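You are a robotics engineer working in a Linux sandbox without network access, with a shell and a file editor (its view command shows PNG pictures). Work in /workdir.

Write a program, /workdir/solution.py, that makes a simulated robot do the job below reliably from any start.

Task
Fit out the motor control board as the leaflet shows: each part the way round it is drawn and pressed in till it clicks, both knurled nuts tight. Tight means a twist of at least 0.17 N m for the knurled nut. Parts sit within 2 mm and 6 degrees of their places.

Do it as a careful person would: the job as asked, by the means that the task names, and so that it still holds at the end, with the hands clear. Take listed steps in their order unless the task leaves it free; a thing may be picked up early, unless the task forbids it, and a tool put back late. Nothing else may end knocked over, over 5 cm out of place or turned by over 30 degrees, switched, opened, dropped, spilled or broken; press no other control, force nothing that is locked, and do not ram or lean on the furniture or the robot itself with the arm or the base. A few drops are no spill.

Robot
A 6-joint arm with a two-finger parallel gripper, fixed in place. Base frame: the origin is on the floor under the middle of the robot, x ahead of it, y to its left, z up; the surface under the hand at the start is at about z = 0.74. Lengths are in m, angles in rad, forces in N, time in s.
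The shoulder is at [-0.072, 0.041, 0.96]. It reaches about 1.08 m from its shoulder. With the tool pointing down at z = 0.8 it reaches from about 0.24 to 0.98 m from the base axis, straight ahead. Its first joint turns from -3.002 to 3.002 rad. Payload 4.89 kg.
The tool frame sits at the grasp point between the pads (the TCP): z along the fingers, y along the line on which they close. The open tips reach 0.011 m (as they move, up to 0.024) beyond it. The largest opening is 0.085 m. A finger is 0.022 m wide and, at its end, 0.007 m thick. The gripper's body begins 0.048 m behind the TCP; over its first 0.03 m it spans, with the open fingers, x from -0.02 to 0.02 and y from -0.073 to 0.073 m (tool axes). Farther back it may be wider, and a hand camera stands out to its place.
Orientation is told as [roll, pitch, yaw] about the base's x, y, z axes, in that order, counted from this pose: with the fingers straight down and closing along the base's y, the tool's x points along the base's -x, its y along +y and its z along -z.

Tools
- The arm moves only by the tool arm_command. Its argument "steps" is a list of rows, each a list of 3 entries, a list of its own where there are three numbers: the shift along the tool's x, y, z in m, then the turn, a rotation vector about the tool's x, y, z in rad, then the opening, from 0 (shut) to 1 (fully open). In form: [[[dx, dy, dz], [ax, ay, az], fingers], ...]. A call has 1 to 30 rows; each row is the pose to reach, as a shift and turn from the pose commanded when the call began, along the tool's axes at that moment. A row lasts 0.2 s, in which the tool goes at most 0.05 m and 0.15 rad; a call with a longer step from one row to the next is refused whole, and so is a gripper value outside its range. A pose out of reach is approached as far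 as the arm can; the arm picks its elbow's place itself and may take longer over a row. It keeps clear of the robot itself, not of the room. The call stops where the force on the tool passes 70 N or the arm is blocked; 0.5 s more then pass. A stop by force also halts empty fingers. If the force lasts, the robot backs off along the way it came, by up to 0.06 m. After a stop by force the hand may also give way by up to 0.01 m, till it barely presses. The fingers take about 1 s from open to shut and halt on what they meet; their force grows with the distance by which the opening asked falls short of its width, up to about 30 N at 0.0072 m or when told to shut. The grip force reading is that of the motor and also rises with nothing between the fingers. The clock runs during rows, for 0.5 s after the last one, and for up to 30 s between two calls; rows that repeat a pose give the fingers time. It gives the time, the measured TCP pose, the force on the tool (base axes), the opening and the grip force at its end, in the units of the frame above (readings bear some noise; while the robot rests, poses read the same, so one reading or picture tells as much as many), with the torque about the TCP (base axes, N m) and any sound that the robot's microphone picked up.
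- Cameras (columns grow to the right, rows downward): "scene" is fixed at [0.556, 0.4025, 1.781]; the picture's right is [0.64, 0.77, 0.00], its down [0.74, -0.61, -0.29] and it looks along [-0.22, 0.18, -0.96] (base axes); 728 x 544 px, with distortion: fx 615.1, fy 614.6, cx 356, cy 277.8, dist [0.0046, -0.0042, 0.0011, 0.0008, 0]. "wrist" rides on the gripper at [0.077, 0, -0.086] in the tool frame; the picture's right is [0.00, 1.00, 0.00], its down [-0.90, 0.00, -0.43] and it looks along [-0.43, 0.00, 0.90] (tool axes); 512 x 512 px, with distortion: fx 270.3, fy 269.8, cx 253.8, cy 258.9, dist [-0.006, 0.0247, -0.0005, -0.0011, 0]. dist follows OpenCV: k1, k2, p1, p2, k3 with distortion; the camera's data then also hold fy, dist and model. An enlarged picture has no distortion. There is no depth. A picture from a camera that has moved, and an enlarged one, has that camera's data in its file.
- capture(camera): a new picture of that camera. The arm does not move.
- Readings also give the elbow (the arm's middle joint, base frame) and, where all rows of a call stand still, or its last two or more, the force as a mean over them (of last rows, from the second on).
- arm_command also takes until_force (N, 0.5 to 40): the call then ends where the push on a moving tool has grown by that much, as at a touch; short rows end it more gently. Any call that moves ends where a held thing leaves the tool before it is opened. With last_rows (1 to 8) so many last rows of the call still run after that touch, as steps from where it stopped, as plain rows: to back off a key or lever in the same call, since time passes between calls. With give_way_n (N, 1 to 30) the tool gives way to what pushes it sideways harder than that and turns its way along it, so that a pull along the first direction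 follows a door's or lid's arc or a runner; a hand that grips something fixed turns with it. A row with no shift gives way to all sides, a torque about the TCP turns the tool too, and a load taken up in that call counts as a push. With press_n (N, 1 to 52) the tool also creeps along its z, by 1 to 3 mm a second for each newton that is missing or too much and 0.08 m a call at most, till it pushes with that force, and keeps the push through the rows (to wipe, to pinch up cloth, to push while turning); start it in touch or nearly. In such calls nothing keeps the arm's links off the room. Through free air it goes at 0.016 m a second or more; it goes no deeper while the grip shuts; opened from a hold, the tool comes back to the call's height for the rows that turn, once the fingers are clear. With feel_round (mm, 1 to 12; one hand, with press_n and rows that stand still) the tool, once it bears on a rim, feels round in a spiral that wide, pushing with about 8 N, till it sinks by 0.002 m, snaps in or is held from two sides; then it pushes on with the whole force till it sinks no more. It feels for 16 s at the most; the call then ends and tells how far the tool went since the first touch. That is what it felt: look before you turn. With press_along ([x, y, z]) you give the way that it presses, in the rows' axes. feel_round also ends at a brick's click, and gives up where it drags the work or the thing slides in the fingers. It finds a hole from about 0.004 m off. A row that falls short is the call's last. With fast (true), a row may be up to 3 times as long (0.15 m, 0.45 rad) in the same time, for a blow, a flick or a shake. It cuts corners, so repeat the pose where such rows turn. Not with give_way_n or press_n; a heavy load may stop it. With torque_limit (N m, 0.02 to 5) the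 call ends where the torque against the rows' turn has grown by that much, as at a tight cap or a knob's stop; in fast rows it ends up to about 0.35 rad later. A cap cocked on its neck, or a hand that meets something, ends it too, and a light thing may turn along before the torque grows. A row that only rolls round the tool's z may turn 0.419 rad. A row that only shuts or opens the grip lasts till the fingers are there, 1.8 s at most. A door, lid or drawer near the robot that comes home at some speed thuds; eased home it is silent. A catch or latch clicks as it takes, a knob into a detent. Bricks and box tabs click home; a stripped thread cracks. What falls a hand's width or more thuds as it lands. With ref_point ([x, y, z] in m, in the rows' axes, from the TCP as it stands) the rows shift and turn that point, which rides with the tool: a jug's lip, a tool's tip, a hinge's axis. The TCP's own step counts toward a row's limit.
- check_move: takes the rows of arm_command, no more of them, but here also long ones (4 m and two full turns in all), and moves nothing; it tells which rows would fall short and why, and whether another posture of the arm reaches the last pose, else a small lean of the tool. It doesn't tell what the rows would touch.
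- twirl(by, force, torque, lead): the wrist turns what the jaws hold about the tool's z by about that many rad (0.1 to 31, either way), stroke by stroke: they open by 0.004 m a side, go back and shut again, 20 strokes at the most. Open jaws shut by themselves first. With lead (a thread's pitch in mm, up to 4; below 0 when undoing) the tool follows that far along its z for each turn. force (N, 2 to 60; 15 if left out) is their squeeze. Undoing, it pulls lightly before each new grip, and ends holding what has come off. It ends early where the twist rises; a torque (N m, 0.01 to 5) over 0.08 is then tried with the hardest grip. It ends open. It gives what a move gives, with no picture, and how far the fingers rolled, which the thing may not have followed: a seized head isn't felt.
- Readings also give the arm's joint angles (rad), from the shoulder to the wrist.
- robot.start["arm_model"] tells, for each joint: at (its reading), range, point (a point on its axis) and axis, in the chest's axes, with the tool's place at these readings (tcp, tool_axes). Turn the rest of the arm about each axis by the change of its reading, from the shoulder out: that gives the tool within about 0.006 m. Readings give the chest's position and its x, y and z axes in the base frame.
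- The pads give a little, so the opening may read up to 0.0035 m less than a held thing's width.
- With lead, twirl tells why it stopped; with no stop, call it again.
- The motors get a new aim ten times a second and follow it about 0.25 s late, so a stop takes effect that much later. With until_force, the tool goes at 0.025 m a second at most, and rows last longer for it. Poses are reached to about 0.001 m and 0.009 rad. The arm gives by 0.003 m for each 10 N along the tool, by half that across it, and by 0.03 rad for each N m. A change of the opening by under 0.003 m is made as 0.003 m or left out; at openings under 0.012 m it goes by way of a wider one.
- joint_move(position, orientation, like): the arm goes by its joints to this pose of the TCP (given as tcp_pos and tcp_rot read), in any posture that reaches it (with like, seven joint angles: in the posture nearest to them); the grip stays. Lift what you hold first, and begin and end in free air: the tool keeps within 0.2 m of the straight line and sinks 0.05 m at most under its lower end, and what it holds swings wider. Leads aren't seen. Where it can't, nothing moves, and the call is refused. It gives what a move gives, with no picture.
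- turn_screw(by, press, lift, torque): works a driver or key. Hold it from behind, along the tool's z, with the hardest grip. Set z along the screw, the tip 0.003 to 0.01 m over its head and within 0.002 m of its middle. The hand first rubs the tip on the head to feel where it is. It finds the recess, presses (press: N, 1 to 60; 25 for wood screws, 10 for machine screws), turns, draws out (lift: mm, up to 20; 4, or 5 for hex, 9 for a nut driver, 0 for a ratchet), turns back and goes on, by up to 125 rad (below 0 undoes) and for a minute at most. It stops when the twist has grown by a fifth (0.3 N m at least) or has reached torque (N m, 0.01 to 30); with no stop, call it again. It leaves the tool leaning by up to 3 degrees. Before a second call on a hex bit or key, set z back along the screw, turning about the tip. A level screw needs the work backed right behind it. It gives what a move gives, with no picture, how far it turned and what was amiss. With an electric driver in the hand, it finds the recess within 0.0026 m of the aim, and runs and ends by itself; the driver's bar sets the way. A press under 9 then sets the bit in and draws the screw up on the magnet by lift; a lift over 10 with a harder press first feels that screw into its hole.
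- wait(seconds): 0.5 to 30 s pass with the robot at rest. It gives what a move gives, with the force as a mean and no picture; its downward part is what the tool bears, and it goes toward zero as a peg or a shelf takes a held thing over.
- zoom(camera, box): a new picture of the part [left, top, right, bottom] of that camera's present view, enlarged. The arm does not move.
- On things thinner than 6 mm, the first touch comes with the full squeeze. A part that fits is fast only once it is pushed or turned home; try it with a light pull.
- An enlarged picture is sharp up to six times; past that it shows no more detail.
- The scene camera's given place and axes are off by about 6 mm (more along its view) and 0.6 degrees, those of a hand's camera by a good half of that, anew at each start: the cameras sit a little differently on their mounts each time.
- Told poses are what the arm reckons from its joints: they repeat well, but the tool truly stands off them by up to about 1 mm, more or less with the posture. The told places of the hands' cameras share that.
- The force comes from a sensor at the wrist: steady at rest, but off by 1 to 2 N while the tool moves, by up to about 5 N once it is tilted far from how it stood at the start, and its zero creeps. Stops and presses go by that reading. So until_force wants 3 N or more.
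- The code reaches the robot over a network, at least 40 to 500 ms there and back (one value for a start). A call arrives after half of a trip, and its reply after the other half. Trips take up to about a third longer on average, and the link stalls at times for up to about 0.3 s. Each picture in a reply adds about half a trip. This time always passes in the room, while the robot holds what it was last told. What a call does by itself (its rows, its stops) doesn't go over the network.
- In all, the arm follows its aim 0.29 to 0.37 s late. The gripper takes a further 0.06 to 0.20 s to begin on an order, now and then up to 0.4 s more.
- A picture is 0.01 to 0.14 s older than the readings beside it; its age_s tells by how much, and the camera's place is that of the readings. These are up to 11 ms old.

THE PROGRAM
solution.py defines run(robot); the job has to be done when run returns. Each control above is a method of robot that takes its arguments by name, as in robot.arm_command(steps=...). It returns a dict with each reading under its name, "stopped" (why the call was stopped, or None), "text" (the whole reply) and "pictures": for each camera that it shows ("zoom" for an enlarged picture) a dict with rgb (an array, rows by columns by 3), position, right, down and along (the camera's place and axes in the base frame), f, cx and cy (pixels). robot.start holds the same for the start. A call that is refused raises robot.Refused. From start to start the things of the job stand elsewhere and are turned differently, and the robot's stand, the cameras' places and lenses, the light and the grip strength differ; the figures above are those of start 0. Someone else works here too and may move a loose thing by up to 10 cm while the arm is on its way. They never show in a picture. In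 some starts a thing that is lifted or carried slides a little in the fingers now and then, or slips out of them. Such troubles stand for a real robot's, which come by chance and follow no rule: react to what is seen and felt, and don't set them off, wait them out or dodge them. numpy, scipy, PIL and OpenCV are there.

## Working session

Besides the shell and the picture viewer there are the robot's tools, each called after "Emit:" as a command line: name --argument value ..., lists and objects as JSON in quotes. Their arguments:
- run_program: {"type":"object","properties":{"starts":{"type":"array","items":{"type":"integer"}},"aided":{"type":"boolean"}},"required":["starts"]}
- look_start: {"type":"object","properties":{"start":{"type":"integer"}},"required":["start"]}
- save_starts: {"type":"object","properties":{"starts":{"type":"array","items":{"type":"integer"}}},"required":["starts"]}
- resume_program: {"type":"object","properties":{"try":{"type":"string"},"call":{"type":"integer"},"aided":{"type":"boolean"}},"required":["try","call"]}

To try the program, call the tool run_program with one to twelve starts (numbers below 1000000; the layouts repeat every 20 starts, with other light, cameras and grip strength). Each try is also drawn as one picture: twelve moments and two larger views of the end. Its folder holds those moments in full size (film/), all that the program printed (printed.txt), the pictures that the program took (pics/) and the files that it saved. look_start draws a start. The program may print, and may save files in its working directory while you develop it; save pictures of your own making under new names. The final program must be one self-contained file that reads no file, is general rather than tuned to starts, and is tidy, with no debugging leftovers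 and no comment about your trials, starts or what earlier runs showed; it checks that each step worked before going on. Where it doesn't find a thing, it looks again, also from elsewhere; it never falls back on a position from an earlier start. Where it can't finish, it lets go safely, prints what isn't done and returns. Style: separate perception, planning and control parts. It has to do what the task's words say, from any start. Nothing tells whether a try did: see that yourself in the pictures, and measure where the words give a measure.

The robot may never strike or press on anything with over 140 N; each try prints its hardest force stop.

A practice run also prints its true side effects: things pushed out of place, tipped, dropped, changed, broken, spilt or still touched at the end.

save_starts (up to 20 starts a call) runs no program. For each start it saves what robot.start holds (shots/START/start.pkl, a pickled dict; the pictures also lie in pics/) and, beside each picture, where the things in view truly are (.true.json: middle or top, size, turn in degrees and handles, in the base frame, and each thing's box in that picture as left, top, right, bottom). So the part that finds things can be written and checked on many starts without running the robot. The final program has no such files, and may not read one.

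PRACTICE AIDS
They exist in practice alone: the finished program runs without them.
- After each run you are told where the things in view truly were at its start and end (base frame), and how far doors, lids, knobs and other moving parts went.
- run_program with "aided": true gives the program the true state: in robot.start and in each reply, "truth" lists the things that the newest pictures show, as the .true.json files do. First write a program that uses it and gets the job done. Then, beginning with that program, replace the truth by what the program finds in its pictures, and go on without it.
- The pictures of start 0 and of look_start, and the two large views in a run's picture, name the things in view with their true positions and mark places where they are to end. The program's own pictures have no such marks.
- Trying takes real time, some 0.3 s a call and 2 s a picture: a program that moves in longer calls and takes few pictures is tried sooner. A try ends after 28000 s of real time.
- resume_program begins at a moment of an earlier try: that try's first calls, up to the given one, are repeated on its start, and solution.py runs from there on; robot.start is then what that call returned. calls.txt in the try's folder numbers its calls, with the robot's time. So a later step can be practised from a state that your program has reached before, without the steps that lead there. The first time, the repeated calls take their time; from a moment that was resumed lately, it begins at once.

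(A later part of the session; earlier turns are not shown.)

```bash
cd /workdir/dev; cat p4_cal.py p4_search.py p4_held.py p4_map.py
```

```text
def stiffness(shift, turn, frame=np.eye(4)):
    """Information of a pose that is known to these standard deviations along and about a frame's axes."""
    axes = np.kron(np.eye(2), frame[:3, :3])
    return axes / np.r_[np.broadcast_to(shift, 3), np.broadcast_to(turn, 3)] ** 2 @ axes.T


def calibrate(mount, board, board_views, pad_views, gap):
    """The hand camera's true mount and the board's true pose.

    The views carry the told camera poses. The board, seen from several sides, shows how the camera is
    turned; the finger pads show where it sits.
    """
    seen = []
    for view in board_views:
        fit = refine(BOARD.shape, board, [view], np.array([3, 2, 1.5, 1, 0.6, 0.5, 0.3, 0.2]) * MM, slack=1e-6)
        seen.append((view.camera @ inv(mount), inv(view.camera) @ fit.T))
    pads, middle = pads_shape(gap), finger_tip(gap) * EZ - 18 * MM * EZ

    def unpack(x):
        return mount @ pose(rot(x[3:6]), x[:3]), pose(rot(x[9:]) @ board[:3, :3], board[:3, 3] + x[6:9])

    def misfit(x):
        camera, placed = unpack(x)
        terms = [x[:3] / (5 * MM), x[3:6] / 0.008, placed[2, :2] / 0.001]
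        for tool, relative in seen:
            error = inv(placed) @ tool @ camera @ relative
            terms += [error[:3, 3] / (0.5 * MM), rotvec(error[:3, :3]) / 0.002]
        if anchor is not None:
            terms.append((apply(camera, anchor) - middle) / (0.1 * MM))
        return np.concatenate(terms)

    x, anchor = np.zeros(12), None
    for _ in range(3):
        x = least_squares(misfit, x, x_scale=1e-3, loss="soft_l1", f_scale=2).x
        camera, placed = unpack(x)
        views = [View(v.rgb, camera, v.f, *v.centre) for v in pad_views]
        fit = refine(pads, np.eye(4), views, np.array([1, 0.6, 0.4, 0.25, 0.15, 0.12]) * MM,
                     (np.eye(4), stiffness(10 * MM, 0.001)), slack=1e-6)
        anchor = apply(inv(camera) @ fit.T, middle)
    return camera, placed


class Templates:
    """A shape drawn small from all sides, as one layer for each of its materials."""
    SIZE, SIDES, SPINS = 28, 260, 30

    def __init__(self, shape):
        self.shape, self.materials = shape, np.unique(shape.material)
        self.pixel = 2 * shape.radius / self.SIZE
        k = np.arange(self.SIDES) + 0.5
        z, around = 1 - 2 * k / self.SIDES, k * np.pi * (3 - np.sqrt(5))
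        self.sights = np.c_[np.sqrt(1 - z * z) * np.cos(around), np.sqrt(1 - z * z) * np.sin(around), z]
        self.turns = np.array([turn_onto(sight, EZ) for sight in self.sights])
        self.spins = np.array([rot(EZ * a) for a in np.arange(self.SPINS) * 2 * np.pi / self.SPINS])
        n, distance, layers = 4 * self.SIZE, 0.2, []
        view = View(np.zeros((n, n, 3)), np.eye(4), 4 * distance / self.pixel, n / 2 - 0.5, n / 2 - 0.5)
        for R in self.turns:
            ids = render(shape, pose(R, distance * EZ - R @ shape.middle), view)
            fine = (ids >= 0)[..., None] & (shape.material[ids][..., None] == self.materials)
            layers.append(fine.reshape(self.SIZE, 4, self.SIZE, 4, -1).mean((1, 3)).transpose(2, 0, 1).ravel())
        u, strength, self.basis = np.linalg.svd(np.array(layers, np.float32), full_matrices=False)
        self.basis, self.mix = self.basis[:90].T.copy(), (u * strength)[:, :90].T.copy()

    def match(self, view, point, reach):
        """For each spin and side the best score near the point and its shift; also the axes of the sight."""
        crop = view.around(point, 1.2 * self.shape.radius + reach, self.pixel / 3)
        hidden = crop.backdrop[0] * (crop.to_camera(point)[2] - self.shape.radius) > 1
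        layers = [cv2.blur(crop.evidence(m) * ~hidden, (3, 3)) for m in self.materials]
        axes = turn_onto(view.camera[:3, 2], unit(point - view.eye)) @ view.camera[:3, :3]
        margin = int(np.ceil(reach / self.pixel))
        grid, shifts = (np.stack([*np.meshgrid(g, g), np.zeros((len(g), len(g)))], -1) * self.pixel for g in (
            np.arange(self.SIZE + 2 * margin) - margin - self.SIZE / 2 + 0.5, np.arange(-margin, margin + 1)))
        near = np.linalg.norm(shifts, axis=2) <= reach + self.pixel / 2
        scores, offsets = [], []
        for R in axes @ self.spins:
            uv = crop.project(point + grid @ R.T).astype(np.float32)
            patch = np.stack([cv2.remap(layer, uv[..., 0], uv[..., 1], cv2.INTER_LINEAR) for layer in layers], -1)
            windows = np.lib.stride_tricks.sliding_window_view(patch, (self.SIZE, self.SIZE), (0, 1))[near]
            table = windows.reshape(len(windows), -1) @ self.basis @ self.mix
            scores.append(table.max(0))
            offsets.append(shifts[near][table.argmax(0)] @ R.T)
        return np.array(scores), np.array(offsets), axes

    def candidates(self, views, point, reach, count):
        """The best score near a point, and the poses there that go best with all the views."""
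        matches = [self.match(view, point, reach) for view in views]
        turns = (matches[0][2] @ self.spins[:, None] @ self.turns).reshape(-1, 3, 3)
        total, normal, pull = 0, 0.02 * np.eye(3), 0
        picked = []
        for scores, offsets, axes in matches:
            local = axes.T @ turns
            side = np.argmax(local[:, 2] @ self.sights.T, 1)
            rest = local @ self.turns[side].transpose(0, 2, 1)
            spin = np.round(np.arctan2(rest[:, 1, 0], rest[:, 0, 0]) * self.SPINS / 2 / np.pi).astype(int) % self.SPINS
            total, pull = total + scores[spin, side], pull + offsets[spin, side]
            normal = normal + np.eye(3) - np.outer(axes[:, 2], axes[:, 2])
            picked.append((offsets[spin, side], axes[:, :2]))
        shift = pull @ np.linalg.inv(normal)
        misfit = sum(np.linalg.norm((offset - shift) @ across, axis=1) for offset, across in picked) / len(views)
        total = total - np.abs(total) * 0.04 * np.maximum(misfit / self.pixel - 1, 0)
        best, poses = total.max() * self.pixel ** 2, []
        for _ in range(count):
            k = total.argmax()
            poses.append(pose(turns[k], point + shift[k] - turns[k] @ self.shape.middle))
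            total[np.sum(turns * turns[k], (1, 2)) > 1 + 2 * np.cos(32 * DEG)] = -np.inf
        return best, poses


@cache
def templates(kind):
    return Templates(kind.shape)


def grain(kind):
    """The size of the finest pixel at which a kind of part is looked at."""
    return max(0.15 * MM, kind.shape.radius / 200)


def polish(kind, T, views, steps, prior=None, slips=None):
    pixels = np.array(steps) * grain(kind)
    return appraise(kind.shape, refine(kind.shape, T, views, pixels, prior, 0.5 * MM, slips), views, pixels[-1])


def lookalikes(kind, T):
    """The poses that put the part's body in the same place another way round."""
    return [T @ pose(R, kind.core - R @ kind.core) for R in kind.disguises]


def best_pose(kind, poses, views, floor):
    """The best fit that these rough poses of a part lead to, none of it under the floor."""
    def best(fits, count):
        kept = []
        for fit in sorted(fits, key=lambda fit: sunk(fit) / (3 * MM) - fit.score):
            if not any(angle_between(fit.T @ twin, other.T) < 8 * DEG for other in kept for twin in kind.twins):
                kept.append(fit)
        return kept[:count]

    def sunk(fit):
        return max(floor - 1.5 * MM - apply(fit.T, kind.shape.corners)[:, 2].min(), 0)

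    fits = [polish(kind, T, views, (5, 3.5, 2.5)) for T in poses]
    fits = [polish(kind, fit.T, views, (2.5, 2.5), slips=fit.slips) for fit in best(fits, 4)]
    fits += [polish(kind, T, views, (3.5, 2.5)) for T in lookalikes(kind, best(fits, 1)[0].T)]
    return best([polish(kind, fit.T, views, (2, 1.4, 1), slips=fit.slips) for fit in best(fits, 3)], 1)[0]


def convincing(fit):
    return fit.edges > 0.6 and fit.colour > 0.6 and fit.shown > 0.15


def strange_area(view, point, radius=20 * MM):
    """How much of what a view shows round a point is not the backdrop."""
    crop = view.around(point, radius, 0.5 * MM)
    return np.sum(ANY_COLOUR[crop.cells] > crop.background) * (crop.to_camera(point)[2] / crop.f) ** 2


def identify(kinds, views, point, floor):
    """Which of these kinds of part lies near the point, and its fit; None if none does."""
    rough = [(*templates(kind).candidates(views, point, min(0.9 * kind.shape.radius, 22 * MM), 12), kind) for kind in kinds]
    rough.sort(key=lambda row: -row[0])
    found = [(kind, best_pose(kind, poses, views, floor)) for score, poses, kind in rough[:3] if score > 0.55 * rough[0][0]]
    found = [(kind, fit) for kind, fit in found if convincing(fit)]
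    return max(found, key=lambda r: r[1].colour * r[1].shown * r[0].shape.area * r[1].edges ** 2, default=None)


def levelled(T):
    """The pose of a round part, spun about its axis so that its y axis is level."""
    return T @ pose(rot(EZ * np.arctan2(T[2, 1], T[2, 0])))


def judge(kind, T, view, steps, information):
    """The fit of a part in one close view, starting from a pose that is known that well."""
    pixels = np.array(steps) * grain(kind)
    return appraise(kind.shape, refine(kind.shape, T, [view], pixels, (T, information), 1e-6), [view], pixels[-1])


def fit_in_jaws(kind, T, view, tool, gap):
    """The fit of a held part that was at T, and whether it has slid or turned between the pads."""
    steady = judge(kind, T, view, (2.2, 1.5, 1, 1), stiffness(np.array([0.6, 0.3, 0.6]) * MM, [0.02, 0.05, 0.02], tool))
    if steady.edges > 0.9 and steady.colour > 1.2:
        note('  steady', steady)
        return steady, False
    pivot = apply(tool, (finger_tip(gap) - 4 * MM) * EZ)
    loosely = stiffness(np.array([2.5, 0.5, 2.5]) * MM, [0.04, 0.2, 0.04], tool)
    fits = []
    for sag, turn in itertools.product(np.array([-3.5, 0, 3.5, 7, 11]) * MM, np.array([-36, -18, 0, 18, 36]) * DEG):
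        R = rot(tool[:3, 1] * turn)
        fits.append(judge(kind, pose(R, pivot - R @ pivot - sag * EZ) @ T, view, (3.5, 2.2), loosely))
    fits = [judge(kind, fit.T, view, (2.2, 1.5, 1, 1), loosely) for fit in sorted(fits, key=lambda fit: -fit.score)[:4]]
    slid = max(fits, key=lambda fit: fit.score + 4 * fit.edges)
    note('  steady', steady, 'slid', slid)
    return (slid, True) if slid.score + 4 * slid.edges > steady.score + 4 * steady.edges + 0.8 else (steady, False)


def fit_over_seat(kind, seat, view, heights):
    """The fit of a part that stands in a seat, at about one of these heights over it."""
    information = stiffness(np.array([0.4, 0.4, 3]) * MM, [0.03, 0.03, 0.02], seat)
    fits = [judge(kind, shifted(seat, height * EZ), view, (3, 2, 1.4, 1), information) for height in heights]
    return max(fits, key=lambda fit: fit.score + 4 * fit.edges)


def fit_fixture_closely(fixture, view, table):
    """The fit of the board or a mat in a close view."""
    T = flat_pose([*fixture.T[:2, 3], table], yaw_of(fixture.T))
    prior = T, stiffness(np.array([1.5, 1.5, 0.5]) * MM, [0.002, 0.002, 0.005])
    fit = refine(fixture.kind.shape, T, [view], np.array([1, 0.6, 0.4, 0.25]) * MM, prior, 1e-6)
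    return appraise(fixture.kind.shape, fit, [view], 0.25 * MM)


@dataclass(eq=False)
class Thing:
    kind: Kind
    T: np.ndarray
    doubt: float = 0.0

    @property
    def middle(self):
        return apply(self.T, self.kind.shape.middle)

    def boxes(self):
        boxes = leaflet_boxes() if self.kind is LEAFLET else Boxes.of(self.kind.shape.boxes)
        return Boxes(boxes.centre, boxes.axes, boxes.half + self.doubt).at(self.T)


class World:
    """What has been seen so far.

    seated maps the number of a place on the board to the part's pose there; spots are free points on the table.
    """

    def __init__(self):
        self.table = TABLE_HEIGHT
        self.fixtures, self.loose, self.seated = {}, [], {}
        self.clutter, self.spots = Boxes.of([]), []

    @property
    def board(self):
        return self.fixtures[BOARD]

    def things(self):
        mounted = [Thing(PLACES[n][0], self.board.T @ T) for n, T in self.seated.items()]
        return list(self.fixtures.values()) + mounted + self.loose

    def known(self, *without):
        return [(thing.kind.shape, thing.T) for thing in self.things() if thing not in without]

    def add(self, kind, T):
        """Adds a loose part; one that all but touches the table or a mat is taken to lie on it."""
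        low = apply(T, kind.shape.corners)[:, 2].min() - self.table
        rise = min((-low, MAT_TOP * MM - low), key=abs)
        T = shifted(T, EZ * rise * (abs(rise) < 1.5 * MM))
        self.loose.append(Thing(kind, levelled(T) if kind is NUT else T))
        return self.loose[-1]

    def missing(self):
        """The kinds of which a part has yet to be found."""
        seen = [thing.kind for thing in self.things()]
        return [kind for kind in PART_KINDS if seen.count(kind) < sum(k is kind for k, _ in PLACES)]


class TableMap:
    """A grid on the table, and what some views from above show in each of its cells."""
    PITCH = 4 * MM

    def __init__(self, views, centre, reach, table):
        self.views, self.table = views, table
        steps = np.arange(-reach, reach, self.PITCH)
        self.points = np.stack([*np.meshgrid(centre[0] + steps, centre[1] + steps), np.full((len(steps),) * 2, table + 0.01)], -1)
        self.pixels = [view.project(self.points).astype(np.float32) for view in views]
        self.weights = [(view.shows(self.points, 2) * unit(view.eye - self.points)[..., 2] ** 12).astype(np.float32)
                        for view in views]
        self.seen = np.sum(self.weights, 0) > 0
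        self.expect([])

    def expect(self, known):
        self.views = [view.amid(known) for view in self.views]

    def gather(self, image_of, blur=1.5 * MM, over_leaflet=True):
        """The mean over the views of an image made from each."""
        total, weights = 0, 1e-9
        for view, uv, weight in zip(self.views, self.pixels, self.weights):
            sigma = blur * view.f / (view.eye[2] - self.table)
            material = view.backdrop[1]
            clear = material >= 0
            if not over_leaflet:
                clear &= cv2.dilate((material == CARD).astype(np.uint8), np.ones((9, 9), np.uint8)) == 0
            layers = cv2.GaussianBlur(np.dstack([image_of(view) * clear, clear]).astype(np.float32), (0, 0), sigma)
            cells = cv2.remap(layers, uv[..., 0], uv[..., 1], cv2.INTER_LINEAR)
            total, weights = total + weight * cells[..., 0], weights + weight * (cells[..., 1] + 0.01)
        return (total / weights).astype(np.float32)

    def peaks(self, image, apart, count):
        """The cells of the highest values, none nearer to another than the given distance."""
        image, cells = image.copy(), []
        for _ in range(count):
            cells.append(np.unravel_index(image.argmax(), image.shape))
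            image[self.distance(self.points[cells[-1]]) < apart] = -np.inf
        return cells

    def distance(self, point):
        return np.linalg.norm((self.points - point)[..., :2], axis=-1)

    def scan(self, kind, count, allowed=True):
        """The likeliest poses of a large thing that stands upright on the table."""
        if kind is LEAFLET:
            shape, strange = LEAFLET_FOOT, (2 * self.strange() - 1) * self.seen
            evidence = {CARD: strange, WOOD: -strange}
        else:
            shape, evidence = kind.shape, {m: self.gather(lambda view: view.evidence(m)) for m in kind.telltale}
        n = 2 * int(np.linalg.norm(shape.corners[:, :2], axis=1).max() / self.PITCH) + 3
        above = View(np.zeros((n, n, 3)), pose(np.diag([1, -1, -1]), 20 * EZ), 20 / self.PITCH, n // 2, n // 2)
        ids = render(shape, np.eye(4), above)[::-1]
        layers = [(image, ((ids >= 0) & (shape.material[ids] == m)).astype(np.float32)) for m, image in evidence.items()]
        best, heading = np.full(self.seen.shape, -np.inf), np.zeros(self.seen.shape)
        for degrees in range(0, 360, 6):
            turn = cv2.getRotationMatrix2D((n // 2, n // 2), -degrees, 1)
            score = sum(cv2.filter2D(image, -1, cv2.warpAffine(layer, turn, (n, n)), borderType=cv2.BORDER_CONSTANT)
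                        for image, layer in layers)
            heading[score > best] = degrees * DEG
            best = np.maximum(best, score)
        cells = self.peaks(np.where(allowed, best, -np.inf), 0.08, count)
        return [flat_pose([*self.points[cell][:2], self.table], heading[cell]) for cell in cells if best[cell] > 0]

    def find_fixture(self, kind, allowed=True):
        """The fit of the board, a mat or the leaflet, or None."""
        fits = []
        for rough in self.scan(kind, 2, allowed):
            outline = apply(rough, kind.shape.corners * [1, 1, 0])
            views = sorted(self.views, key=lambda view: -view.shows(outline).mean())[:4]
            views = [view for view in views if view.shows(outline).any()]
            for T in [rough] + lookalikes(kind, rough) if views else ():
                prior = T, stiffness([0.03, 0.03, 0.002], [0.002, 0.002, 0.1])
                fit = refine(kind.shape, T, views, np.array([5, 3.5, 2.5, 1.7, 1.2]) * MM, prior, 1 * MM)
                fits.append(appraise(kind.shape, fit, views, 1.2 * MM))
        fits = [fit for fit in fits if fit.colour > 0.5 and fit.edges > 0.3]
        return max(fits, key=lambda fit: fit.colour + 8 * fit.edges, default=None)

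    def strange(self):
        """For each cell, from 0 to 1, how little it looks like what is expected there."""
        return self.gather(lambda view: ANY_COLOUR[view.cells] > view.background, over_leaflet=False)

    def clutter(self):
        """The cells of things too large to be parts, such as a cloth, or what lies beyond the table."""
        solid = ndimage.binary_opening(self.strange() > 0.6, np.ones((14, 14)))
        return ndimage.binary_propagation(solid, mask=ndimage.binary_dilation(solid, iterations=8) & (self.strange() > 0.6))

    def table_top(self):
        """The cells that lie on the table: those amid cells that look as expected."""
        plain = ndimage.binary_opening(self.seen & (self.strange() < 0.3), np.ones((4, 4)))
        return ndimage.binary_fill_holes(ndimage.binary_closing(plain, np.ones((9, 9))))

    def near(self, things, margin):
        """The cells within a margin of the things' outlines."""
        cells = np.zeros(self.seen.shape, bool)
        for thing in things:
            local, shape = apply(inv(thing.T), self.points)[..., :2], thing.kind.shape
            cells |= np.linalg.norm(local - local.clip(shape.low[:2], shape.high[:2]), axis=-1) <= margin
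        return cells

    def boxes(self, cells, height):
        """Boxes of this height over the given cells."""
        k, bounds = 5, []
        coarse = ndimage.maximum_filter(cells, k)[k // 2::k, k // 2::k]
        points, half = self.points[k // 2::k, k // 2::k, :2], k * self.PITCH / 2
        for row, line_points in zip(coarse, points):
            for run, in ndimage.find_objects(ndimage.label(row)[0]):
                bounds.append([[*(line_points[run][0] - half), self.table], [*(line_points[run][-1] + half), self.table + height]])
        return Boxes.of(bounds)

    def hint(self, kind, allowed):
        """The point at which a loose part of this kind most seems to lie, or None."""
        if kind is BRIDGE:
            return next((apply(T, kind.shape.middle) for T in self.scan(kind, 1, allowed)), None)
        heat = self.gather(lambda view: np.max([view.evidence(m) for m in kind.telltale], 0).clip(1) - 1,
                           0.3 * kind.shape.radius, over_leaflet=False) * allowed
        cell, = self.peaks(heat, 0, 1)
        return self.points[cell] + 5 * MM * EZ if heat[cell] > 0.08 else None
```

```bash
cd /workdir/dev; cat p7_arm.py p8_survey.py
```

```text
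# ======================================================================================
# Control: the arm, the cameras and the order of the work.
# ======================================================================================

MOUNT = pose(rot(EY * -0.4453) @ rot(EZ * np.pi / 2), (0.077, 0, -0.087))


class Trouble(Exception):
    """A step did not go as it should; the caller tries it another way."""


class Arm:
    """Moves the tool along lists of poses. tool is where it would stand if nothing pushed on it."""
    GIVE = 0.4 * MM

    def __init__(self, robot):
        self.robot, self.reading = robot, robot.start
        self.tool, self.opening = self.measured(), FULL_GAP
        self.load = Boxes.of([])
        self.sounds = []

    def measured(self):
        return pose(Rotation.from_euler("xyz", self.reading["tcp_rot"]).as_matrix() @ DOWN, self.reading["tcp_pos"])

    @property
    def gap(self):
        return self.reading["finger_gap"]

    @property
    def force(self):
        return np.array(self.reading.get("mean force", self.reading["contact_force"]))

    def boxes(self):
        return hand_boxes(max(self.gap, self.opening)) + self.load

    def _keep(self, reading):
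        self.reading = reading
        self.sounds.append(str(reading.get("heard", "")))
        return reading["stopped"]

    def follow(self, poses, **options):
        """Runs through the poses; returns why the robot stopped early, or None."""
        for first in range(0, len(poses), 30):
            part = poses[first:first + 30]
            local = inv(self.tool) @ np.array(part)
            steps = [[T[:3, 3].tolist(), rotvec(T[:3, :3]).tolist(), self.opening / FULL_GAP] for T in local]
            try:
                stopped = self._keep(self.robot.arm_command(steps=steps, **options))
            except self.robot.Refused as refusal:
                raise Trouble(f"the robot refused a move: {refusal}") from refusal
            self.tool = self.measured() if stopped else part[-1]
            if stopped and "left the tool" in stopped:
                raise Trouble("the part slipped from the fingers")
            if stopped:
                return stopped
        return None

    def glide(self, target, step=0.02, settle=1, **options):
        return self.follow(line(self.tool, target, step) + [target] * settle, **options)

    def shift(self, by, step=0.02, settle=0, **options):
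        return self.glide(shifted(self.tool, by), step, settle, **options)

    def feel(self, target, force=4.0):
        """Goes slowly to a pose, more slowly at the end; tells whether something is in the way."""
        for again in range(4):
            start, way = self.tool, (target - self.tool)[:3, 3]
            near = shifted(target, -unit(way) * min(6 * MM, np.linalg.norm(way)))
            if not self.follow(line(start, near, (1 if again else 4) * MM, 0.03) + line(near, target, 1 * MM), until_force=force):
                return False
            if again and distance_between(start, self.tool) < 0.8 * MM:
                break
        return True

    def rest(self):
        """Stands still for a moment; returns the force on the tool."""
        self.follow([self.tool] * 3)
        return self.force

    def unload(self, free):
        """Backs off till the force on the tool is about what it was in free air."""
        for _ in range(4):
            push = self.force - free
            if np.linalg.norm(push) < 1.5:
                break
            self.shift(push * [0.4, 0.4, 0.9] * self.GIVE, settle=2)

    def set_gap(self, opening):
        self.opening = min(opening, FULL_GAP)
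        self.rest()

    def twirl(self, **options):
        self._keep(self.robot.twirl(**options))
        self.tool, self.opening = self.measured(), self.gap
        return self.reading["text"]

    def travel(self, space, target):
        """Goes to a pose on a way that is clear."""
        way = plan_way(space, self.tool, target, self.boxes())
        if way is None:
            raise Trouble("no clear way")
        stopped = self.follow(way + [target])
        if stopped or distance_between(self.measured(), target) > 4 * MM or angle_between(self.measured(), target) > 0.03:
            self.tool = self.measured()
            raise Trouble(stopped or "the arm fell short")


@dataclass
class Shot:
    rgb: np.ndarray
    tool: np.ndarray
    lens: tuple
    gap: float


def camera_pose(picture):
    U, _, V = np.linalg.svd(np.c_[picture["right"], picture["down"], picture["along"]])
    return pose(U @ V, picture["position"])


class Eyes:
    """Takes pictures, and brings the hand camera to where it sees a point."""

    def __init__(self, robot, arm, world):
        self.robot, self.arm, self.world = robot, arm, world
        self.mount, self.gains = MOUNT, None
        picture = robot.start["pictures"]["wrist"]
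        self.lens, self.width = (picture["f"], picture["cx"], picture["cy"]), len(picture["rgb"])

    def scene(self):
        picture = self.robot.capture(camera="scene")["pictures"]["scene"]
        rgb = picture["rgb"]
        return View(rgb * balance([rgb]), camera_pose(picture), picture["f"], picture["cx"], picture["cy"])

    def shoot(self, point, radius):
        """An enlarged picture of what lies within a radius of a point."""
        view = View(np.zeros((1, 1, 3)), self.arm.tool @ self.mount, *self.lens)
        half = int(np.clip(radius * view.f / view.to_camera(point)[2], self.width / 12 + 1, self.width / 2))
        middle = np.clip(np.round(view.project(point)), half, self.width - half).astype(int)
        box = np.r_[middle - half, middle + half].tolist()
        picture = self.robot.zoom(camera="wrist", box=box)["pictures"]["zoom"]
        self.arm.tool = camera_pose(picture) @ inv(MOUNT)
        return Shot(picture["rgb"], self.arm.tool, (picture["f"], picture["cx"], picture["cy"]), self.arm.gap)

    def view(self, shot, known=(), mount=None):
        gap = round(shot.gap, 3)
        return View(shot.rgb * self.gains, shot.tool @ (self.mount if mount is None else mount), *shot.lens,
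                    [(hand_shape(gap), shot.tool), (pads_shape(gap), shot.tool)], known)

    def look(self, point, radius, distance, count=1, lean=33, headroom=0.035, taken=()):
        """Shots of a point from up to so many sides."""
        space, shots = Space(self.world, headroom=headroom), []
        eyes = [apply(shot.tool, self.mount[:3, 3]) for shot in taken]
        frame = max(0.12, 0.75 - 1.3 * radius / distance)
        for _ in range(count + 2):
            tool = plan_look(space, self.mount, self.arm.tool, point, distance, eyes, (lean,), frame, self.arm.boxes())
            if tool is None or len(shots) == count:
                break
            eyes.append(apply(tool, self.mount[:3, 3]))
            with suppress(Trouble):
                self.arm.travel(space, tool)
                shots.append(self.shoot(point, radius))
        return shots


class Survey:
    """Finds the fixtures and the loose parts, and keeps the world up to date."""
    ABOVE_ALL = 0.29

    def __init__(self, arm, eyes, world):
        self.arm, self.eyes, self.world = arm, eyes, world
        self.shots, self.map = [], None

    def find_fixtures(self):
        world = self.world
        self._glimpse()
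        for margin in (0.15, 0.17, 0.25):
            self._fly_over(margin)
            self.eyes.gains = balance([shot.rgb for shot in self.shots])
            self._place_fixtures(BOARD, *MATS, LEAFLET)
            if len(world.fixtures) == 4 and not self._unseen(0.1).any():
                break
        if BOARD not in world.fixtures or LEAFLET not in world.fixtures:
            raise Trouble("the board and its leaflet were not found")
        self._calibrate()
        self._place_fixtures(*MATS, LEAFLET)

    def _glimpse(self):
        """Finds board and mats roughly with the scene camera, swinging the arm aside if it hides them."""
        start = self.arm.tool
        for swing in (-35, 35, -70, 70, None):
            view = self.eyes.scene()
            self.map = TableMap([view], view.on_plane(view.centre, self.world.table), 0.75, self.world.table)
            self._fit_fixtures(BOARD, *MATS)
            if BOARD in self.world.fixtures:
                return
            if swing is None:
                raise Trouble("the board was not found")
            with suppress(Trouble):
                aside = pose(p=SHOULDER_POINT) @ pose(rot(EZ * swing * DEG)) @ pose(p=-SHOULDER_POINT) @ start
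                self.arm.travel(Space(self.world, headroom=self.ABOVE_ALL), aside)

    def _fit_fixtures(self, *kinds):
        world = self.world
        for kind in kinds:
            self.map.expect(world.known(*[world.fixtures.get(other) for other in kinds[kinds.index(kind):]]))
            allowed = self.map.distance(world.board.T[:3, 3]) < 0.28 if kind is LEAFLET else True
            fit = self.map.find_fixture(kind, allowed)
            if fit:
                world.fixtures[kind] = Thing(kind, fit.T, 8 * MM if kind is LEAFLET else 0.0)
        self.map.expect(world.known())

    def _place_fixtures(self, *kinds):
        world = self.world
        self.map = TableMap([self.eyes.view(shot) for shot in self.shots], world.board.T[:3, 3], 0.72, world.table)
        self._fit_fixtures(*kinds)
        world.clutter = self.map.boxes(self.map.clutter() & ~self.map.near(self._work_things(), 0.02), 0.07)

    def _work_things(self):
        return [thing for kind, thing in self.world.fixtures.items() if kind is not LEAFLET]

    def _unseen(self, margin):
        """The cells round the work that no shot has shown from above."""
        cells = self.map.near(self._work_things(), margin) & (self.map.distance(SHOULDER_POINT) < 1.08)
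        for shot in self.shots:
            view = View(shot.rgb, shot.tool @ self.eyes.mount, *shot.lens)
            cells &= ~view.shows(self.map.points, 12) | (self.map.distance(view.eye) > 0.33)
        return cells

    def _fly_over(self, margin):
        """Takes shots from high up till the table round the work is covered."""
        centres = self.map.near(self._work_things(), margin - 0.09)
        headroom = 0.1 if LEAFLET in self.world.fixtures else self.ABOVE_ALL
        for _ in range(24):
            gain = ndimage.uniform_filter(self._unseen(margin) * 1.0, int(0.32 / self.map.PITCH), mode="constant")
            gain *= centres * (1 - 0.6 * self.map.distance(self.arm.tool[:3, 3]).clip(0, 1))
            if gain.max() < 0.008:
                return
            point = self.map.points[self.map.peaks(gain, 0, 1)[0]]
            centres &= self.map.distance(point) > 0.06
            self.shots += self.eyes.look(point, 0.21, 0.42, lean=5, headroom=headroom)

    def _calibrate(self):
        eyes, arm, world = self.eyes, self.arm, self.world
        boards = eyes.look(apply(world.board.T, 0.02 * EZ), 0.115, 0.25, 4, lean=25)
        if len(boards) < 2:
            raise Trouble("the board cannot be looked at closely")
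        arm.set_gap(0.05)
        arm.rest()
        pads = [eyes.shoot(apply(arm.tool, [0, s * (arm.gap / 2 + 3 * MM), finger_tip(arm.gap) - 18 * MM]), 28 * MM)
                for s in (-1, 1)]
        eyes.mount, world.board.T = calibrate(MOUNT, world.board.T, [eyes.view(shot) for shot in boards],
                                              [eyes.view(shot) for shot in pads], arm.gap)
        world.table = world.board.T[2, 3]
        arm.set_gap(FULL_GAP)

    def find_parts(self, kinds, margins=(0.16, 0.16, 0.3)):
        """Looks for the missing parts of these kinds, each time afresh and farther out."""
        for margin in margins:
            if not set(kinds) & set(self.world.missing()):
                return
            if not self.shots:
                self._fly_over(margin)
                self._place_fixtures()
            self.shots = []
            self._follow_hints(self.map, kinds, self.map.near(self._work_things(), margin) & ~self.map.clutter())

    def look_again(self, thing):
        """Finds anew a part that may not lie as it was thought to."""
        self.world.loose.remove(thing)
        if not self.inspect(thing.middle, [thing.kind], thing):
            self.find_near(thing.middle, thing.kind)

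    def find_near(self, point, kind):
        """Looks for a part that was last at this point, from near by at first."""
        world = self.world
        for reach, distance, lean in ((0.06, 0.24, 5), (0.14, 0.32, 5), (0.14, 0.32, 22)):
            if kind not in world.missing():
                return
            reach += kind.shape.radius
            shots = self.eyes.look(np.r_[point[:2], world.table + 0.01], reach, distance, 1 if reach < 0.1 else 2, lean)
            if shots:
                table = TableMap([self.eyes.view(shot) for shot in shots], point, reach + 0.1, world.table)
                self._follow_hints(table, [kind], table.distance(point) < reach)
        self.find_parts([kind], (0.16, 0.3))

    def _follow_hints(self, table, kinds, allowed):
        """Inspects the places where a map shows the colours of missing parts."""
        world = self.world
        table.expect(world.known())
        allowed = allowed & table.table_top()
        for kind in sorted(kinds, key=lambda kind: -kind.shape.area):
            misses = 0
            while kind in world.missing() and misses < 3:
                point = table.hint(kind, allowed)
                if point is None:
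                    break
                thing = self.inspect(point, [other for other in world.missing() if (other is BRIDGE) == (kind is BRIDGE)])
                if thing is None:
                    misses += 1
                    allowed &= table.distance(point) > 0.8 * kind.shape.radius
                elif np.linalg.norm(thing.middle - point) < 10 * MM:
                    allowed &= table.distance(point) > 10 * MM
                table.expect(world.known())

    def inspect(self, point, kinds, stand_in=None):
        """Looks closely at a point; the part that lies there is added to the world and returned."""
        world, shots = self.world, []
        radius = max(kind.shape.radius for kind in kinds) + 16 * MM
        for count in (3, 2):
            shots = self.eyes.look(point, radius, 0.19 if radius < 0.05 else 0.24, count, taken=shots) + shots[:1]
            views = [self.eyes.view(shot, world.known()) for shot in shots]
            if sum(strange_area(view, point) for view in views) <= 60 * MM ** 2 * len(views):
                note("nothing at", point)
                return None
            found = identify(kinds, views, point, world.table)
            note("inspect", point, len(shots), found and (found[0].name, found[1]))
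            if found:
                return world.add(found[0], found[1].T)
        return None

    def free_spots(self):
        """Points on bare table in easy reach where a part can be turned over, the handiest first."""
        table, world = self.map, self.world
        table.expect(world.known())
        bare = table.table_top() & ~table.clutter() & (table.strange() < 0.5) & ~table.near(world.fixtures.values(), 0)
        room = ndimage.distance_transform_edt(bare) * table.PITCH
        merit = 3 * np.minimum(room, 0.09) - 0.3 * table.distance(world.board.T[:3, 3])
        merit -= np.maximum(np.abs(table.distance(SHOULDER_POINT) - 0.56) - 0.08, 0)
        cells = table.peaks(np.where(room > 0.035, merit, -np.inf), 0.055, 10)
        return [np.r_[table.points[cell][:2], world.table] for cell in cells if room[cell] > 0.035]
```

```bash
cd /workdir/dev; cat p9_hand.py pa_job.py
```

```text
class Hand:
    """Takes a part, watches how it sits in the jaws, and lets it go. held is its pose in the tool's frame."""

    def __init__(self, arm, eyes, world):
        self.arm, self.eyes, self.world = arm, eyes, world
        self.kind, self.held, self.width = None, None, 0.0

    @property
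    def part(self):
        return self.arm.tool @ self.held

    def take(self, thing, move):
        arm, planned = self.arm, thing.T
        arm.opening = move.opening
        arm.travel(Space(self.world), shifted(planned @ move.hold, move.back * STAND_OFF))
        if abs(arm.gap - move.opening) > 1 * MM:
            arm.rest()
        try:
            for short in (10 * MM, 0):
                self._sight(thing, planned)
                self._approach(thing, move, short)
            arm.set_gap(0)
            note('gripped', arm.gap * 1e3, move.width * 1e3, str(arm.force))
            least = 0.5 * move.width if move.goal.turns_left >= AS_IT_LIES else move.width - 3.5 * MM
            if not least < arm.gap < move.width + 2.5 * MM:
                thing.doubt = 5 * MM
                raise Trouble("the jaws did not close on the part")
        except Trouble:
            arm.set_gap(move.opening)
            arm.glide(shifted(planned @ move.hold, move.back * STAND_OFF), 8 * MM)
            raise
        off = apply(inv(thing.T @ move.hold), arm.measured()[:3, 3]) * [1, 0, 1]
        self.world.loose.remove(thing)
        self.kind, self.width = thing.kind, arm.gap
        self._hold(inv(move.hold @ pose(p=off)))
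        arm.follow([shifted(arm.tool, up * EZ) for up in (*np.arange(2, 13, 2) * MM, 20 * MM, 30 * MM, LIFT, LIFT)])
        self.watch()

    def _sight(self, thing, planned):
        """Makes sure that a part lies as the move was planned for, and corrects its pose."""
        kind = thing.kind
        view = self.eyes.view(self.eyes.shoot(thing.middle, kind.shape.radius + 12 * MM), self.world.known(thing))
        fit = judge(kind, thing.T, view, (4, 2.5, 1.5, 1), stiffness(np.array([1.5, 1.5, 0.4]) * MM, 0.04))
        note('sight', fit, (fit.T - thing.T)[:3, 3], angle_between(fit.T, thing.T) / DEG)
        if not convincing(fit) or fit.edges < 0.75:
            thing.doubt = 5 * MM
            raise Trouble("the part does not lie as it did")
        thing.T = pose(thing.T[:3, :3], fit.T[:3, 3]) if kind is NUT and thing.T[2, 2] > 0.995 else fit.T
        if np.linalg.norm(thing.middle - apply(planned, kind.shape.middle)) > 3 * MM or angle_between(thing.T, planned) > 7 * DEG:
            thing.doubt = 2 * MM
            raise Trouble("the part has shifted")

    def _approach(self, thing, move, short):
        """Feels the way to just short of the hold, or to it; round a thin part the tips go right down to the ground."""
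        arm, target = self.arm, thing.T @ move.hold
        ground = apply(thing.T, thing.kind.shape.corners)[:, 2].min()
        grazing = not short and abs(finger_boxes(move.width).at(target).lowest() - ground) < 1.3 * MM
        if grazing:
            target = shifted(target, 0.5 * MM * EZ)
        touched = arm.feel(shifted(target, move.back * short), 4)
        if touched and distance_between(arm.tool, target) > 2 * MM:
            thing.doubt = 2 * MM
            raise Trouble("the fingers met something")
        if grazing and not touched:
            touched = arm.feel(shifted(target, -2 * MM * EZ), 3)
            note('graze', touched, (arm.tool - target)[:3, 3])

    def _hold(self, held):
        self.held = held
        self.arm.load = Boxes.of(self.kind.shape.boxes).at(held)

    def holding(self):
        return self.kind is not None and self.arm.gap > max(0.3 * self.width, 0.3 * MM)

    def watch(self, radius=0.0):
        """Takes a picture of the held part, corrects its pose in the jaws, and returns the shot."""
        kind = self.kind
        if not self.holding():
            raise Trouble("the part slipped from the fingers")
        shot = self.eyes.shoot(apply(self.part, kind.shape.middle * [1, 1, 0.5]), max(radius, kind.shape.radius + 15 * MM))
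        fit, slid = fit_in_jaws(kind, self.part, self.eyes.view(shot, self.world.known()), shot.tool, shot.gap)
        held = inv(shot.tool) @ fit.T
        note('watch', 'SLID' * slid, apply(held, kind.shape.middle) - apply(self.held, kind.shape.middle), str(rotvec(held[:3, :3] @ self.held[:3, :3].T) / DEG))
        if fit.edges < 0.6:
            raise Trouble("the part does not sit in the jaws as it should")
        self._hold(held)
        return shot

    def carry(self, T):
        self.arm.travel(Space(self.world), T @ inv(self.held))

    def forget(self):
        self.kind, self.arm.load = None, Boxes.of([])

    def let_go(self, spare, way=EZ):
        """Opens the jaws and draws the hand back; returns the pose in which the part was left."""
        arm, part = self.arm, self.arm.measured() @ self.held
        arm.set_gap(opened(self.width, spare))
        self.forget()
        arm.follow([shifted(arm.tool, way * s) for s in np.array([3, 7, 12, 20, 30, 42, 42]) * MM])
        return part

    def set_down(self, goal, blind=False):
        """Lowers the part onto the table till it touches, and leaves it there."""
        arm, kind = self.arm, self.kind
        self.carry(shifted(goal.T, LIFT * EZ))
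        if not blind:
            self.watch()
        above = shifted(goal.T, 10 * MM * EZ) @ inv(self.held)
        touched = arm.feel(above, 5)
        free = arm.rest()
        touched = touched or arm.feel(shifted(above, (-30 if blind else -13) * MM * EZ), 3)
        early = (self.part - goal.T)[2, 3]
        note('down', touched, early * 1e3, str(arm.force - free))
        if early > 6 * MM and not blind:
            self.world.spots = [spot for spot in self.world.spots if np.linalg.norm((spot - goal.T[:3, 3])[:2]) > 0.03]
            arm.shift(LIFT * EZ)
            raise Trouble("the spot is not free")
        arm.rest()
        arm.unload(free)
        self.let_go(8 * MM, unit(EZ - 0.5 * arm.tool[:3, 2]))
        thing = self.world.add(kind, goal.T)
        thing.doubt = 5 * MM * (blind or goal.turns_left >= AS_IT_LIES or abs(early) > 2 * MM)


class Fitter:
    """Puts the held part into its place on the board, or into a holder."""
    SEARCH = np.array([0, 1.3, -1.3, 2.4, -2.4]) * MM
    HARDEST_IN_GRIP, HARDEST, LIGHTLY = 30, 45, 7
    TIGHTENING = (0.24, 0.21, 0.19)

    def __init__(self, arm, eyes, world, hand):
        self.arm, self.eyes, self.world, self.hand = arm, eyes, world, hand
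        self.kind, self.fixture, self.place = None, None, None

    @property
    def seat(self):
        return self.fixture.T @ self.place

    def fit(self, goal):
        """Returns the part's pose in the fixture's frame once it is home."""
        self.kind, self.fixture, self.place = self.hand.kind, goal.fixture, inv(goal.fixture.T) @ goal.T
        self.hand.carry(shifted(self.seat, HOVER * EZ))
        if self.kind is NUT:
            self._screw_on()
        elif self.kind is BRIDGE or goal.fixture.kind is not BOARD:
            self._stand_in()
        else:
            self._plug_in()
        return self.place

    @property
    def entry(self):
        """How high the part stands over its seat when it begins to go in."""
        return (POST_TOP * MM - self.place[2, 3] if self.kind in (BRIDGE, NUT) else 0.0) - self.kind.shape.low[2]

    def _height(self):
        return (self.arm.measured() @ self.hand.held - self.seat)[2, 3]

    def _picture(self, shot):
        """Brings the fixture's pose up to date from a shot; returns the shot's view."""
        held = [(self.kind.shape, self.hand.part)] if self.hand.kind else []
        fit = fit_fixture_closely(self.fixture, self.eyes.view(shot, self.world.known(self.fixture) + held), self.world.table)
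        note('fixture', fit, (fit.T @ self.place - self.seat)[:3, 3])
        if fit.edges < 0.55:
            self.fixture.doubt = 1 * MM
            raise Trouble(f"the {self.fixture.kind.name} does not lie as it did")
        self.fixture.T = fit.T
        return self.eyes.view(shot, self.world.known())

    def _line_up(self, aside):
        """Brings the part to just above its seat, by what the camera shows of both."""
        arm, hand = self.arm, self.hand
        for _ in range(4):
            self._picture(hand.watch(55 * MM))
            if self.kind is NUT:
                self.place = pose(rot(EZ * yaw_of(inv(self.fixture.T) @ hand.part)), self.place[:3, 3])
            sight = unit((self.seat[:3, 3] - apply(arm.tool, MOUNT[:3, 3])) * [1, 1, 0])
            above = shifted(self.seat, (self.entry + 3 * MM) * EZ + aside * sight)
            if Space(self.world).room(self.seat @ inv(hand.held), hand_boxes(hand.width), strain=30)[0] < -1 * MM:
                raise Trouble("the part sits too far askew in the jaws")
            off = distance_between(above, hand.part) + 0.05 * angle_between(above, hand.part)
            if off > 8 * MM:
                arm.glide(shifted(above, 7 * MM * EZ) @ inv(hand.held), 10 * MM, 0)
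            if arm.glide(above @ inv(hand.held), 3 * MM, settle=2, until_force=6) or off < 1.5 * MM:
                return

    def _push(self, most, height, deepest):
        """Pushes down harder and harder, yielding sideways; tells whether there was a click.

        It gives up where the part bears on a rim, sinks deeper than its seat, or takes the most force.
        """
        arm = self.arm
        free, heard = arm.rest(), len(arm.sounds)
        arm.feel(shifted(arm.tool, (deepest - height()) * EZ), 3)
        arm.rest()
        first = height()
        for _ in range(40):
            push = arm.force - free
            note('  press', height() * 1e3, str(push), arm.sounds[-1])
            on_rim = first > self.entry - 1 * MM and push[2] > 11 and first - height() < 0.6 * MM and self.hand.kind
            if "snap" in "".join(arm.sounds[heard:]) or on_rim or push[2] > most or height() < deepest + 0.5 * MM:
                break
            arm.shift(push * [0.35, 0.35, 0] * arm.GIVE - 1.3 * MM * EZ, settle=2)
        arm.unload(free)
        return "snap" in "".join(arm.sounds[heard:])

    def _gauge(self, heights):
        """How high the camera shows the part over its seat; None if it is not seen there."""
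        shot = self.eyes.shoot(apply(self.seat, self.kind.shape.middle), max(45 * MM, self.kind.shape.radius + 15 * MM))
        fit = fit_over_seat(self.kind, self.seat, self._picture(shot), heights)
        note('gauge', fit, (inv(self.seat) @ fit.T)[:3, 3], angle_between(fit.T, self.seat) / DEG)
        return (fit.T - self.seat)[2, 3] if fit.edges > 0.65 and fit.T[2, 2] > np.cos(6 * DEG) else None

    def _back_out(self):
        self.arm.shift((self.entry + 4 * MM - min(self._height(), 0)) * EZ, 3 * MM, settle=1)

    def _leave(self, height):
        """Gives up on a part that has been let go over its seat, so that it is looked for and taken anew."""
        self.world.add(self.kind, shifted(self.seat, (height or 0) * EZ)).doubt = 2 * MM
        raise Trouble(f"the {self.kind.name} is not home")

    def _plug_in(self):
        heights = (0, self.entry / 2, self.entry)
        for aside in self.SEARCH:
            self._line_up(aside)
            clicked = self._push(self.HARDEST_IN_GRIP, self._height, -2.5 * MM)
            height = 0.0 if clicked else self._gauge(heights) if self._height() < self.entry - 1.5 * MM else None
            if height is not None and height < self.entry - 1.5 * MM:
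                break
            self._back_out()
        else:
            raise Trouble("the socket was not found")
        self.hand.let_go(5 * MM)
        height = self._gauge(heights)
        for _ in range(2):
            if height is not None and (height > 1.2 * MM or not clicked):
                clicked = self._press_from_above(height) or clicked
                height = self._gauge(heights)
        if not clicked or (height or 0) > 1.6 * MM:
            self._leave(height)

    def _press_from_above(self, height):
        """Presses the part home with the shut finger tips."""
        arm, corners = self.arm, self.kind.shape.corners
        top = corners[corners[:, 2] > corners[:, 2].max() - 0.5 * MM]
        point = (top.min(0) + top.max(0)) / 2 * [1, 0.5, 1] + finger_tip(0) * EZ
        tools = np.array([self.seat @ pose(rot(EZ * a * DEG) @ DOWN, point) for a in (90, 270, 0, 180, 45, 135, 225, 315)])
        space, hand = Space(self.world), hand_boxes(0)
        room = np.minimum(*(space.room([shifted(tool, up * EZ) for tool in tools], hand, 4 * MM) for up in (0, 25 * MM)))
        tool = tools[room.argmax()]
        space.boxes += Thing(self.kind, shifted(self.seat, height * EZ)).boxes()
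        arm.travel(space, shifted(tool, 35 * MM * EZ))
        arm.set_gap(0)
        arm.glide(shifted(tool, (height + 4 * MM) * EZ), 6 * MM, settle=0)
        clicked = self._push(self.HARDEST, lambda: (arm.measured() - tool)[2, 3], -2 * MM)
        arm.shift(40 * MM * EZ, 10 * MM)
        arm.set_gap(40 * MM)
        return clicked

    def _stand_in(self):
        for aside in self.SEARCH * (0.6 if self.kind is BRIDGE else 1):
            self._line_up(aside)
            self._push(self.LIGHTLY, self._height, -1.5 * MM)
            if self._height() < 2.2 * MM:
                break
            self._back_out()
        else:
            raise Trouble("the part does not go in")
        self.hand.let_go(5 * MM)
        height = self._gauge((0, self.entry / 2, self.entry))
        if height is None or height > 1.5 * MM:
            self._leave(height)

    def _screw_on(self):
        arm = self.arm
        for aside in self.SEARCH * 0.6:
            self._line_up(aside)
            self._push(3, self._height, 0)
            if self._height() < self.entry - 3 * MM:
                break
            self._back_out()
        else:
            raise Trouble("the nut does not go onto its post")
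        tight = False
        for torque in (self.TIGHTENING[0],) * 5 + self.TIGHTENING[1:]:
            text = arm.twirl(by=25, force=15, torque=torque, lead=1.0)
            note('twirl', self._height() * 1e3, text[text.find('fingers rolled'):].replace('\n', ' / ')[:300])
            tight = "rose to the torque" in text
            if tight:
                break
        self.hand.let_go(12 * MM)
        height = self._gauge((0, 3 * MM, 6 * MM))
        if not tight or height is None or height > 1.5 * MM:
            self._leave(height)


class Job:
    """Works through the leaflet's steps, and sets things right where a move goes wrong."""
    MOVES = 14

    def __init__(self, robot):
        self.world, self.arm = World(), Arm(robot)
        self.eyes = Eyes(robot, self.arm, self.world)
        self.survey = Survey(self.arm, self.eyes, self.world)
        self.hand = Hand(self.arm, self.eyes, self.world)
        self.fitter = Fitter(self.arm, self.eyes, self.world, self.hand)
        self.shunned = []

    def look_round(self):
        self.survey.find_fixtures()
        self.survey.find_parts(PART_KINDS, (0.16, 0.16))
        self.world.spots = self.survey.free_spots()

    def fit_parts(self):
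        first = 0
        for step in STEPS:
            numbers, first = range(first, first + len(step)), first + len(step)
            for number in (*numbers, *numbers):
                self._fill(number)
            if any(number not in self.world.seated for number in numbers):
                return

    def _fill(self, number):
        """Moves a part, time and again, till it is in the place of this number."""
        self.shunned = []
        for _ in range(self.MOVES):
            if number in self.world.seated:
                return
            try:
                self._move(number)
            except Trouble as trouble:
                note('TROUBLE', str(trouble))
                with suppress(Trouble):
                    self._recover()

    def _move(self, number):
        world, (kind, place) = self.world, PLACES[number]
        if self.hand.kind:
            self._recover()
        for thing in [thing for thing in world.loose if thing.doubt and thing.kind is kind]:
            self.survey.look_again(thing)
        if not any(thing.kind is kind for thing in world.loose):
            self.survey.find_parts([kind])
        thing, move = self._choose(kind, place)
        note('====', number, thing.kind.name, 'lean %.0f %.0f' % tuple(np.sign(a[2, 0]) * lean_of(a) / DEG for a in (thing.T @ move.hold, move.goal.T @ move.hold)), 'left', move.goal.turns_left, bool(move.goal.fixture), move.width * 1e3, move.opening * 1e3, move.cost)
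        self.shunned.append(thing.T @ move.hold)
        self.hand.take(thing, move)
        if move.goal.fixture is None:
            self.hand.set_down(move.goal)
        elif move.goal.fixture is world.board:
            world.seated[number] = self.fitter.fit(move.goal)
        else:
            world.add(kind, move.goal.fixture.T @ self.fitter.fit(move.goal))
        self.shunned.pop()

    def _choose(self, kind, place):
        """The best next move: of a part of this kind if there is one, or else of what is in its way."""
        world = self.world
        parts = [thing for thing in world.loose if thing.kind is kind]
        others = [thing for thing in world.loose if thing.kind is not kind]
        on_board = [thing for thing in others if np.all(np.abs(apply(inv(world.board.T), thing.middle)) < BOARD.shape.high)]
        beside = [thing for thing in others if any(np.linalg.norm(thing.middle - part.middle) < 0.08 for part in parts)]
        for things, way in ((parts, MovePlanner.plan), (on_board, MovePlanner.relocate),
                            (parts, MovePlanner.relocate), (beside, MovePlanner.relocate)):
            moves = [(thing, way(MovePlanner(world, thing, place, self.shunned))) for thing in things]
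            moves = [(thing, move) for thing, move in moves if move]
            if moves:
                return min(moves, key=lambda row: row[1].cost)
        for thing in parts:
            thing.doubt = 2 * MM
        raise Trouble(f"there is no way to take the {kind.name}")

    def _recover(self):
        """Gets the hand free and empty, and finds again what may have moved."""
        arm, hand, world = self.arm, self.hand, self.world
        kind, point = hand.kind, arm.tool[:3, 3]
        if kind and not hand.holding():
            hand.forget()
        self._rise()
        if hand.kind:
            goal = MovePlanner(world, Thing(kind, hand.part), np.eye(4)).put_away(inv(hand.held), hand.width)
            if goal is None:
                raise Trouble("there is no free spot")
            hand.set_down(goal, blind=True)
        elif kind:
            arm.set_gap(FULL_GAP)
            self.survey.find_near(point, kind)

    def _rise(self):
        """Lifts the hand clear of the board's tallest parts."""
        arm = self.arm
        lack = self.world.table + (POST_TOP + 12) * MM - arm.boxes().at(arm.tool).lowest()
        if lack > 0:
            arm.shift(lack * EZ, 5 * MM, until_force=20)

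    def undone(self):
        return [kind.name for number, (kind, _) in enumerate(PLACES) if number not in self.world.seated]
```

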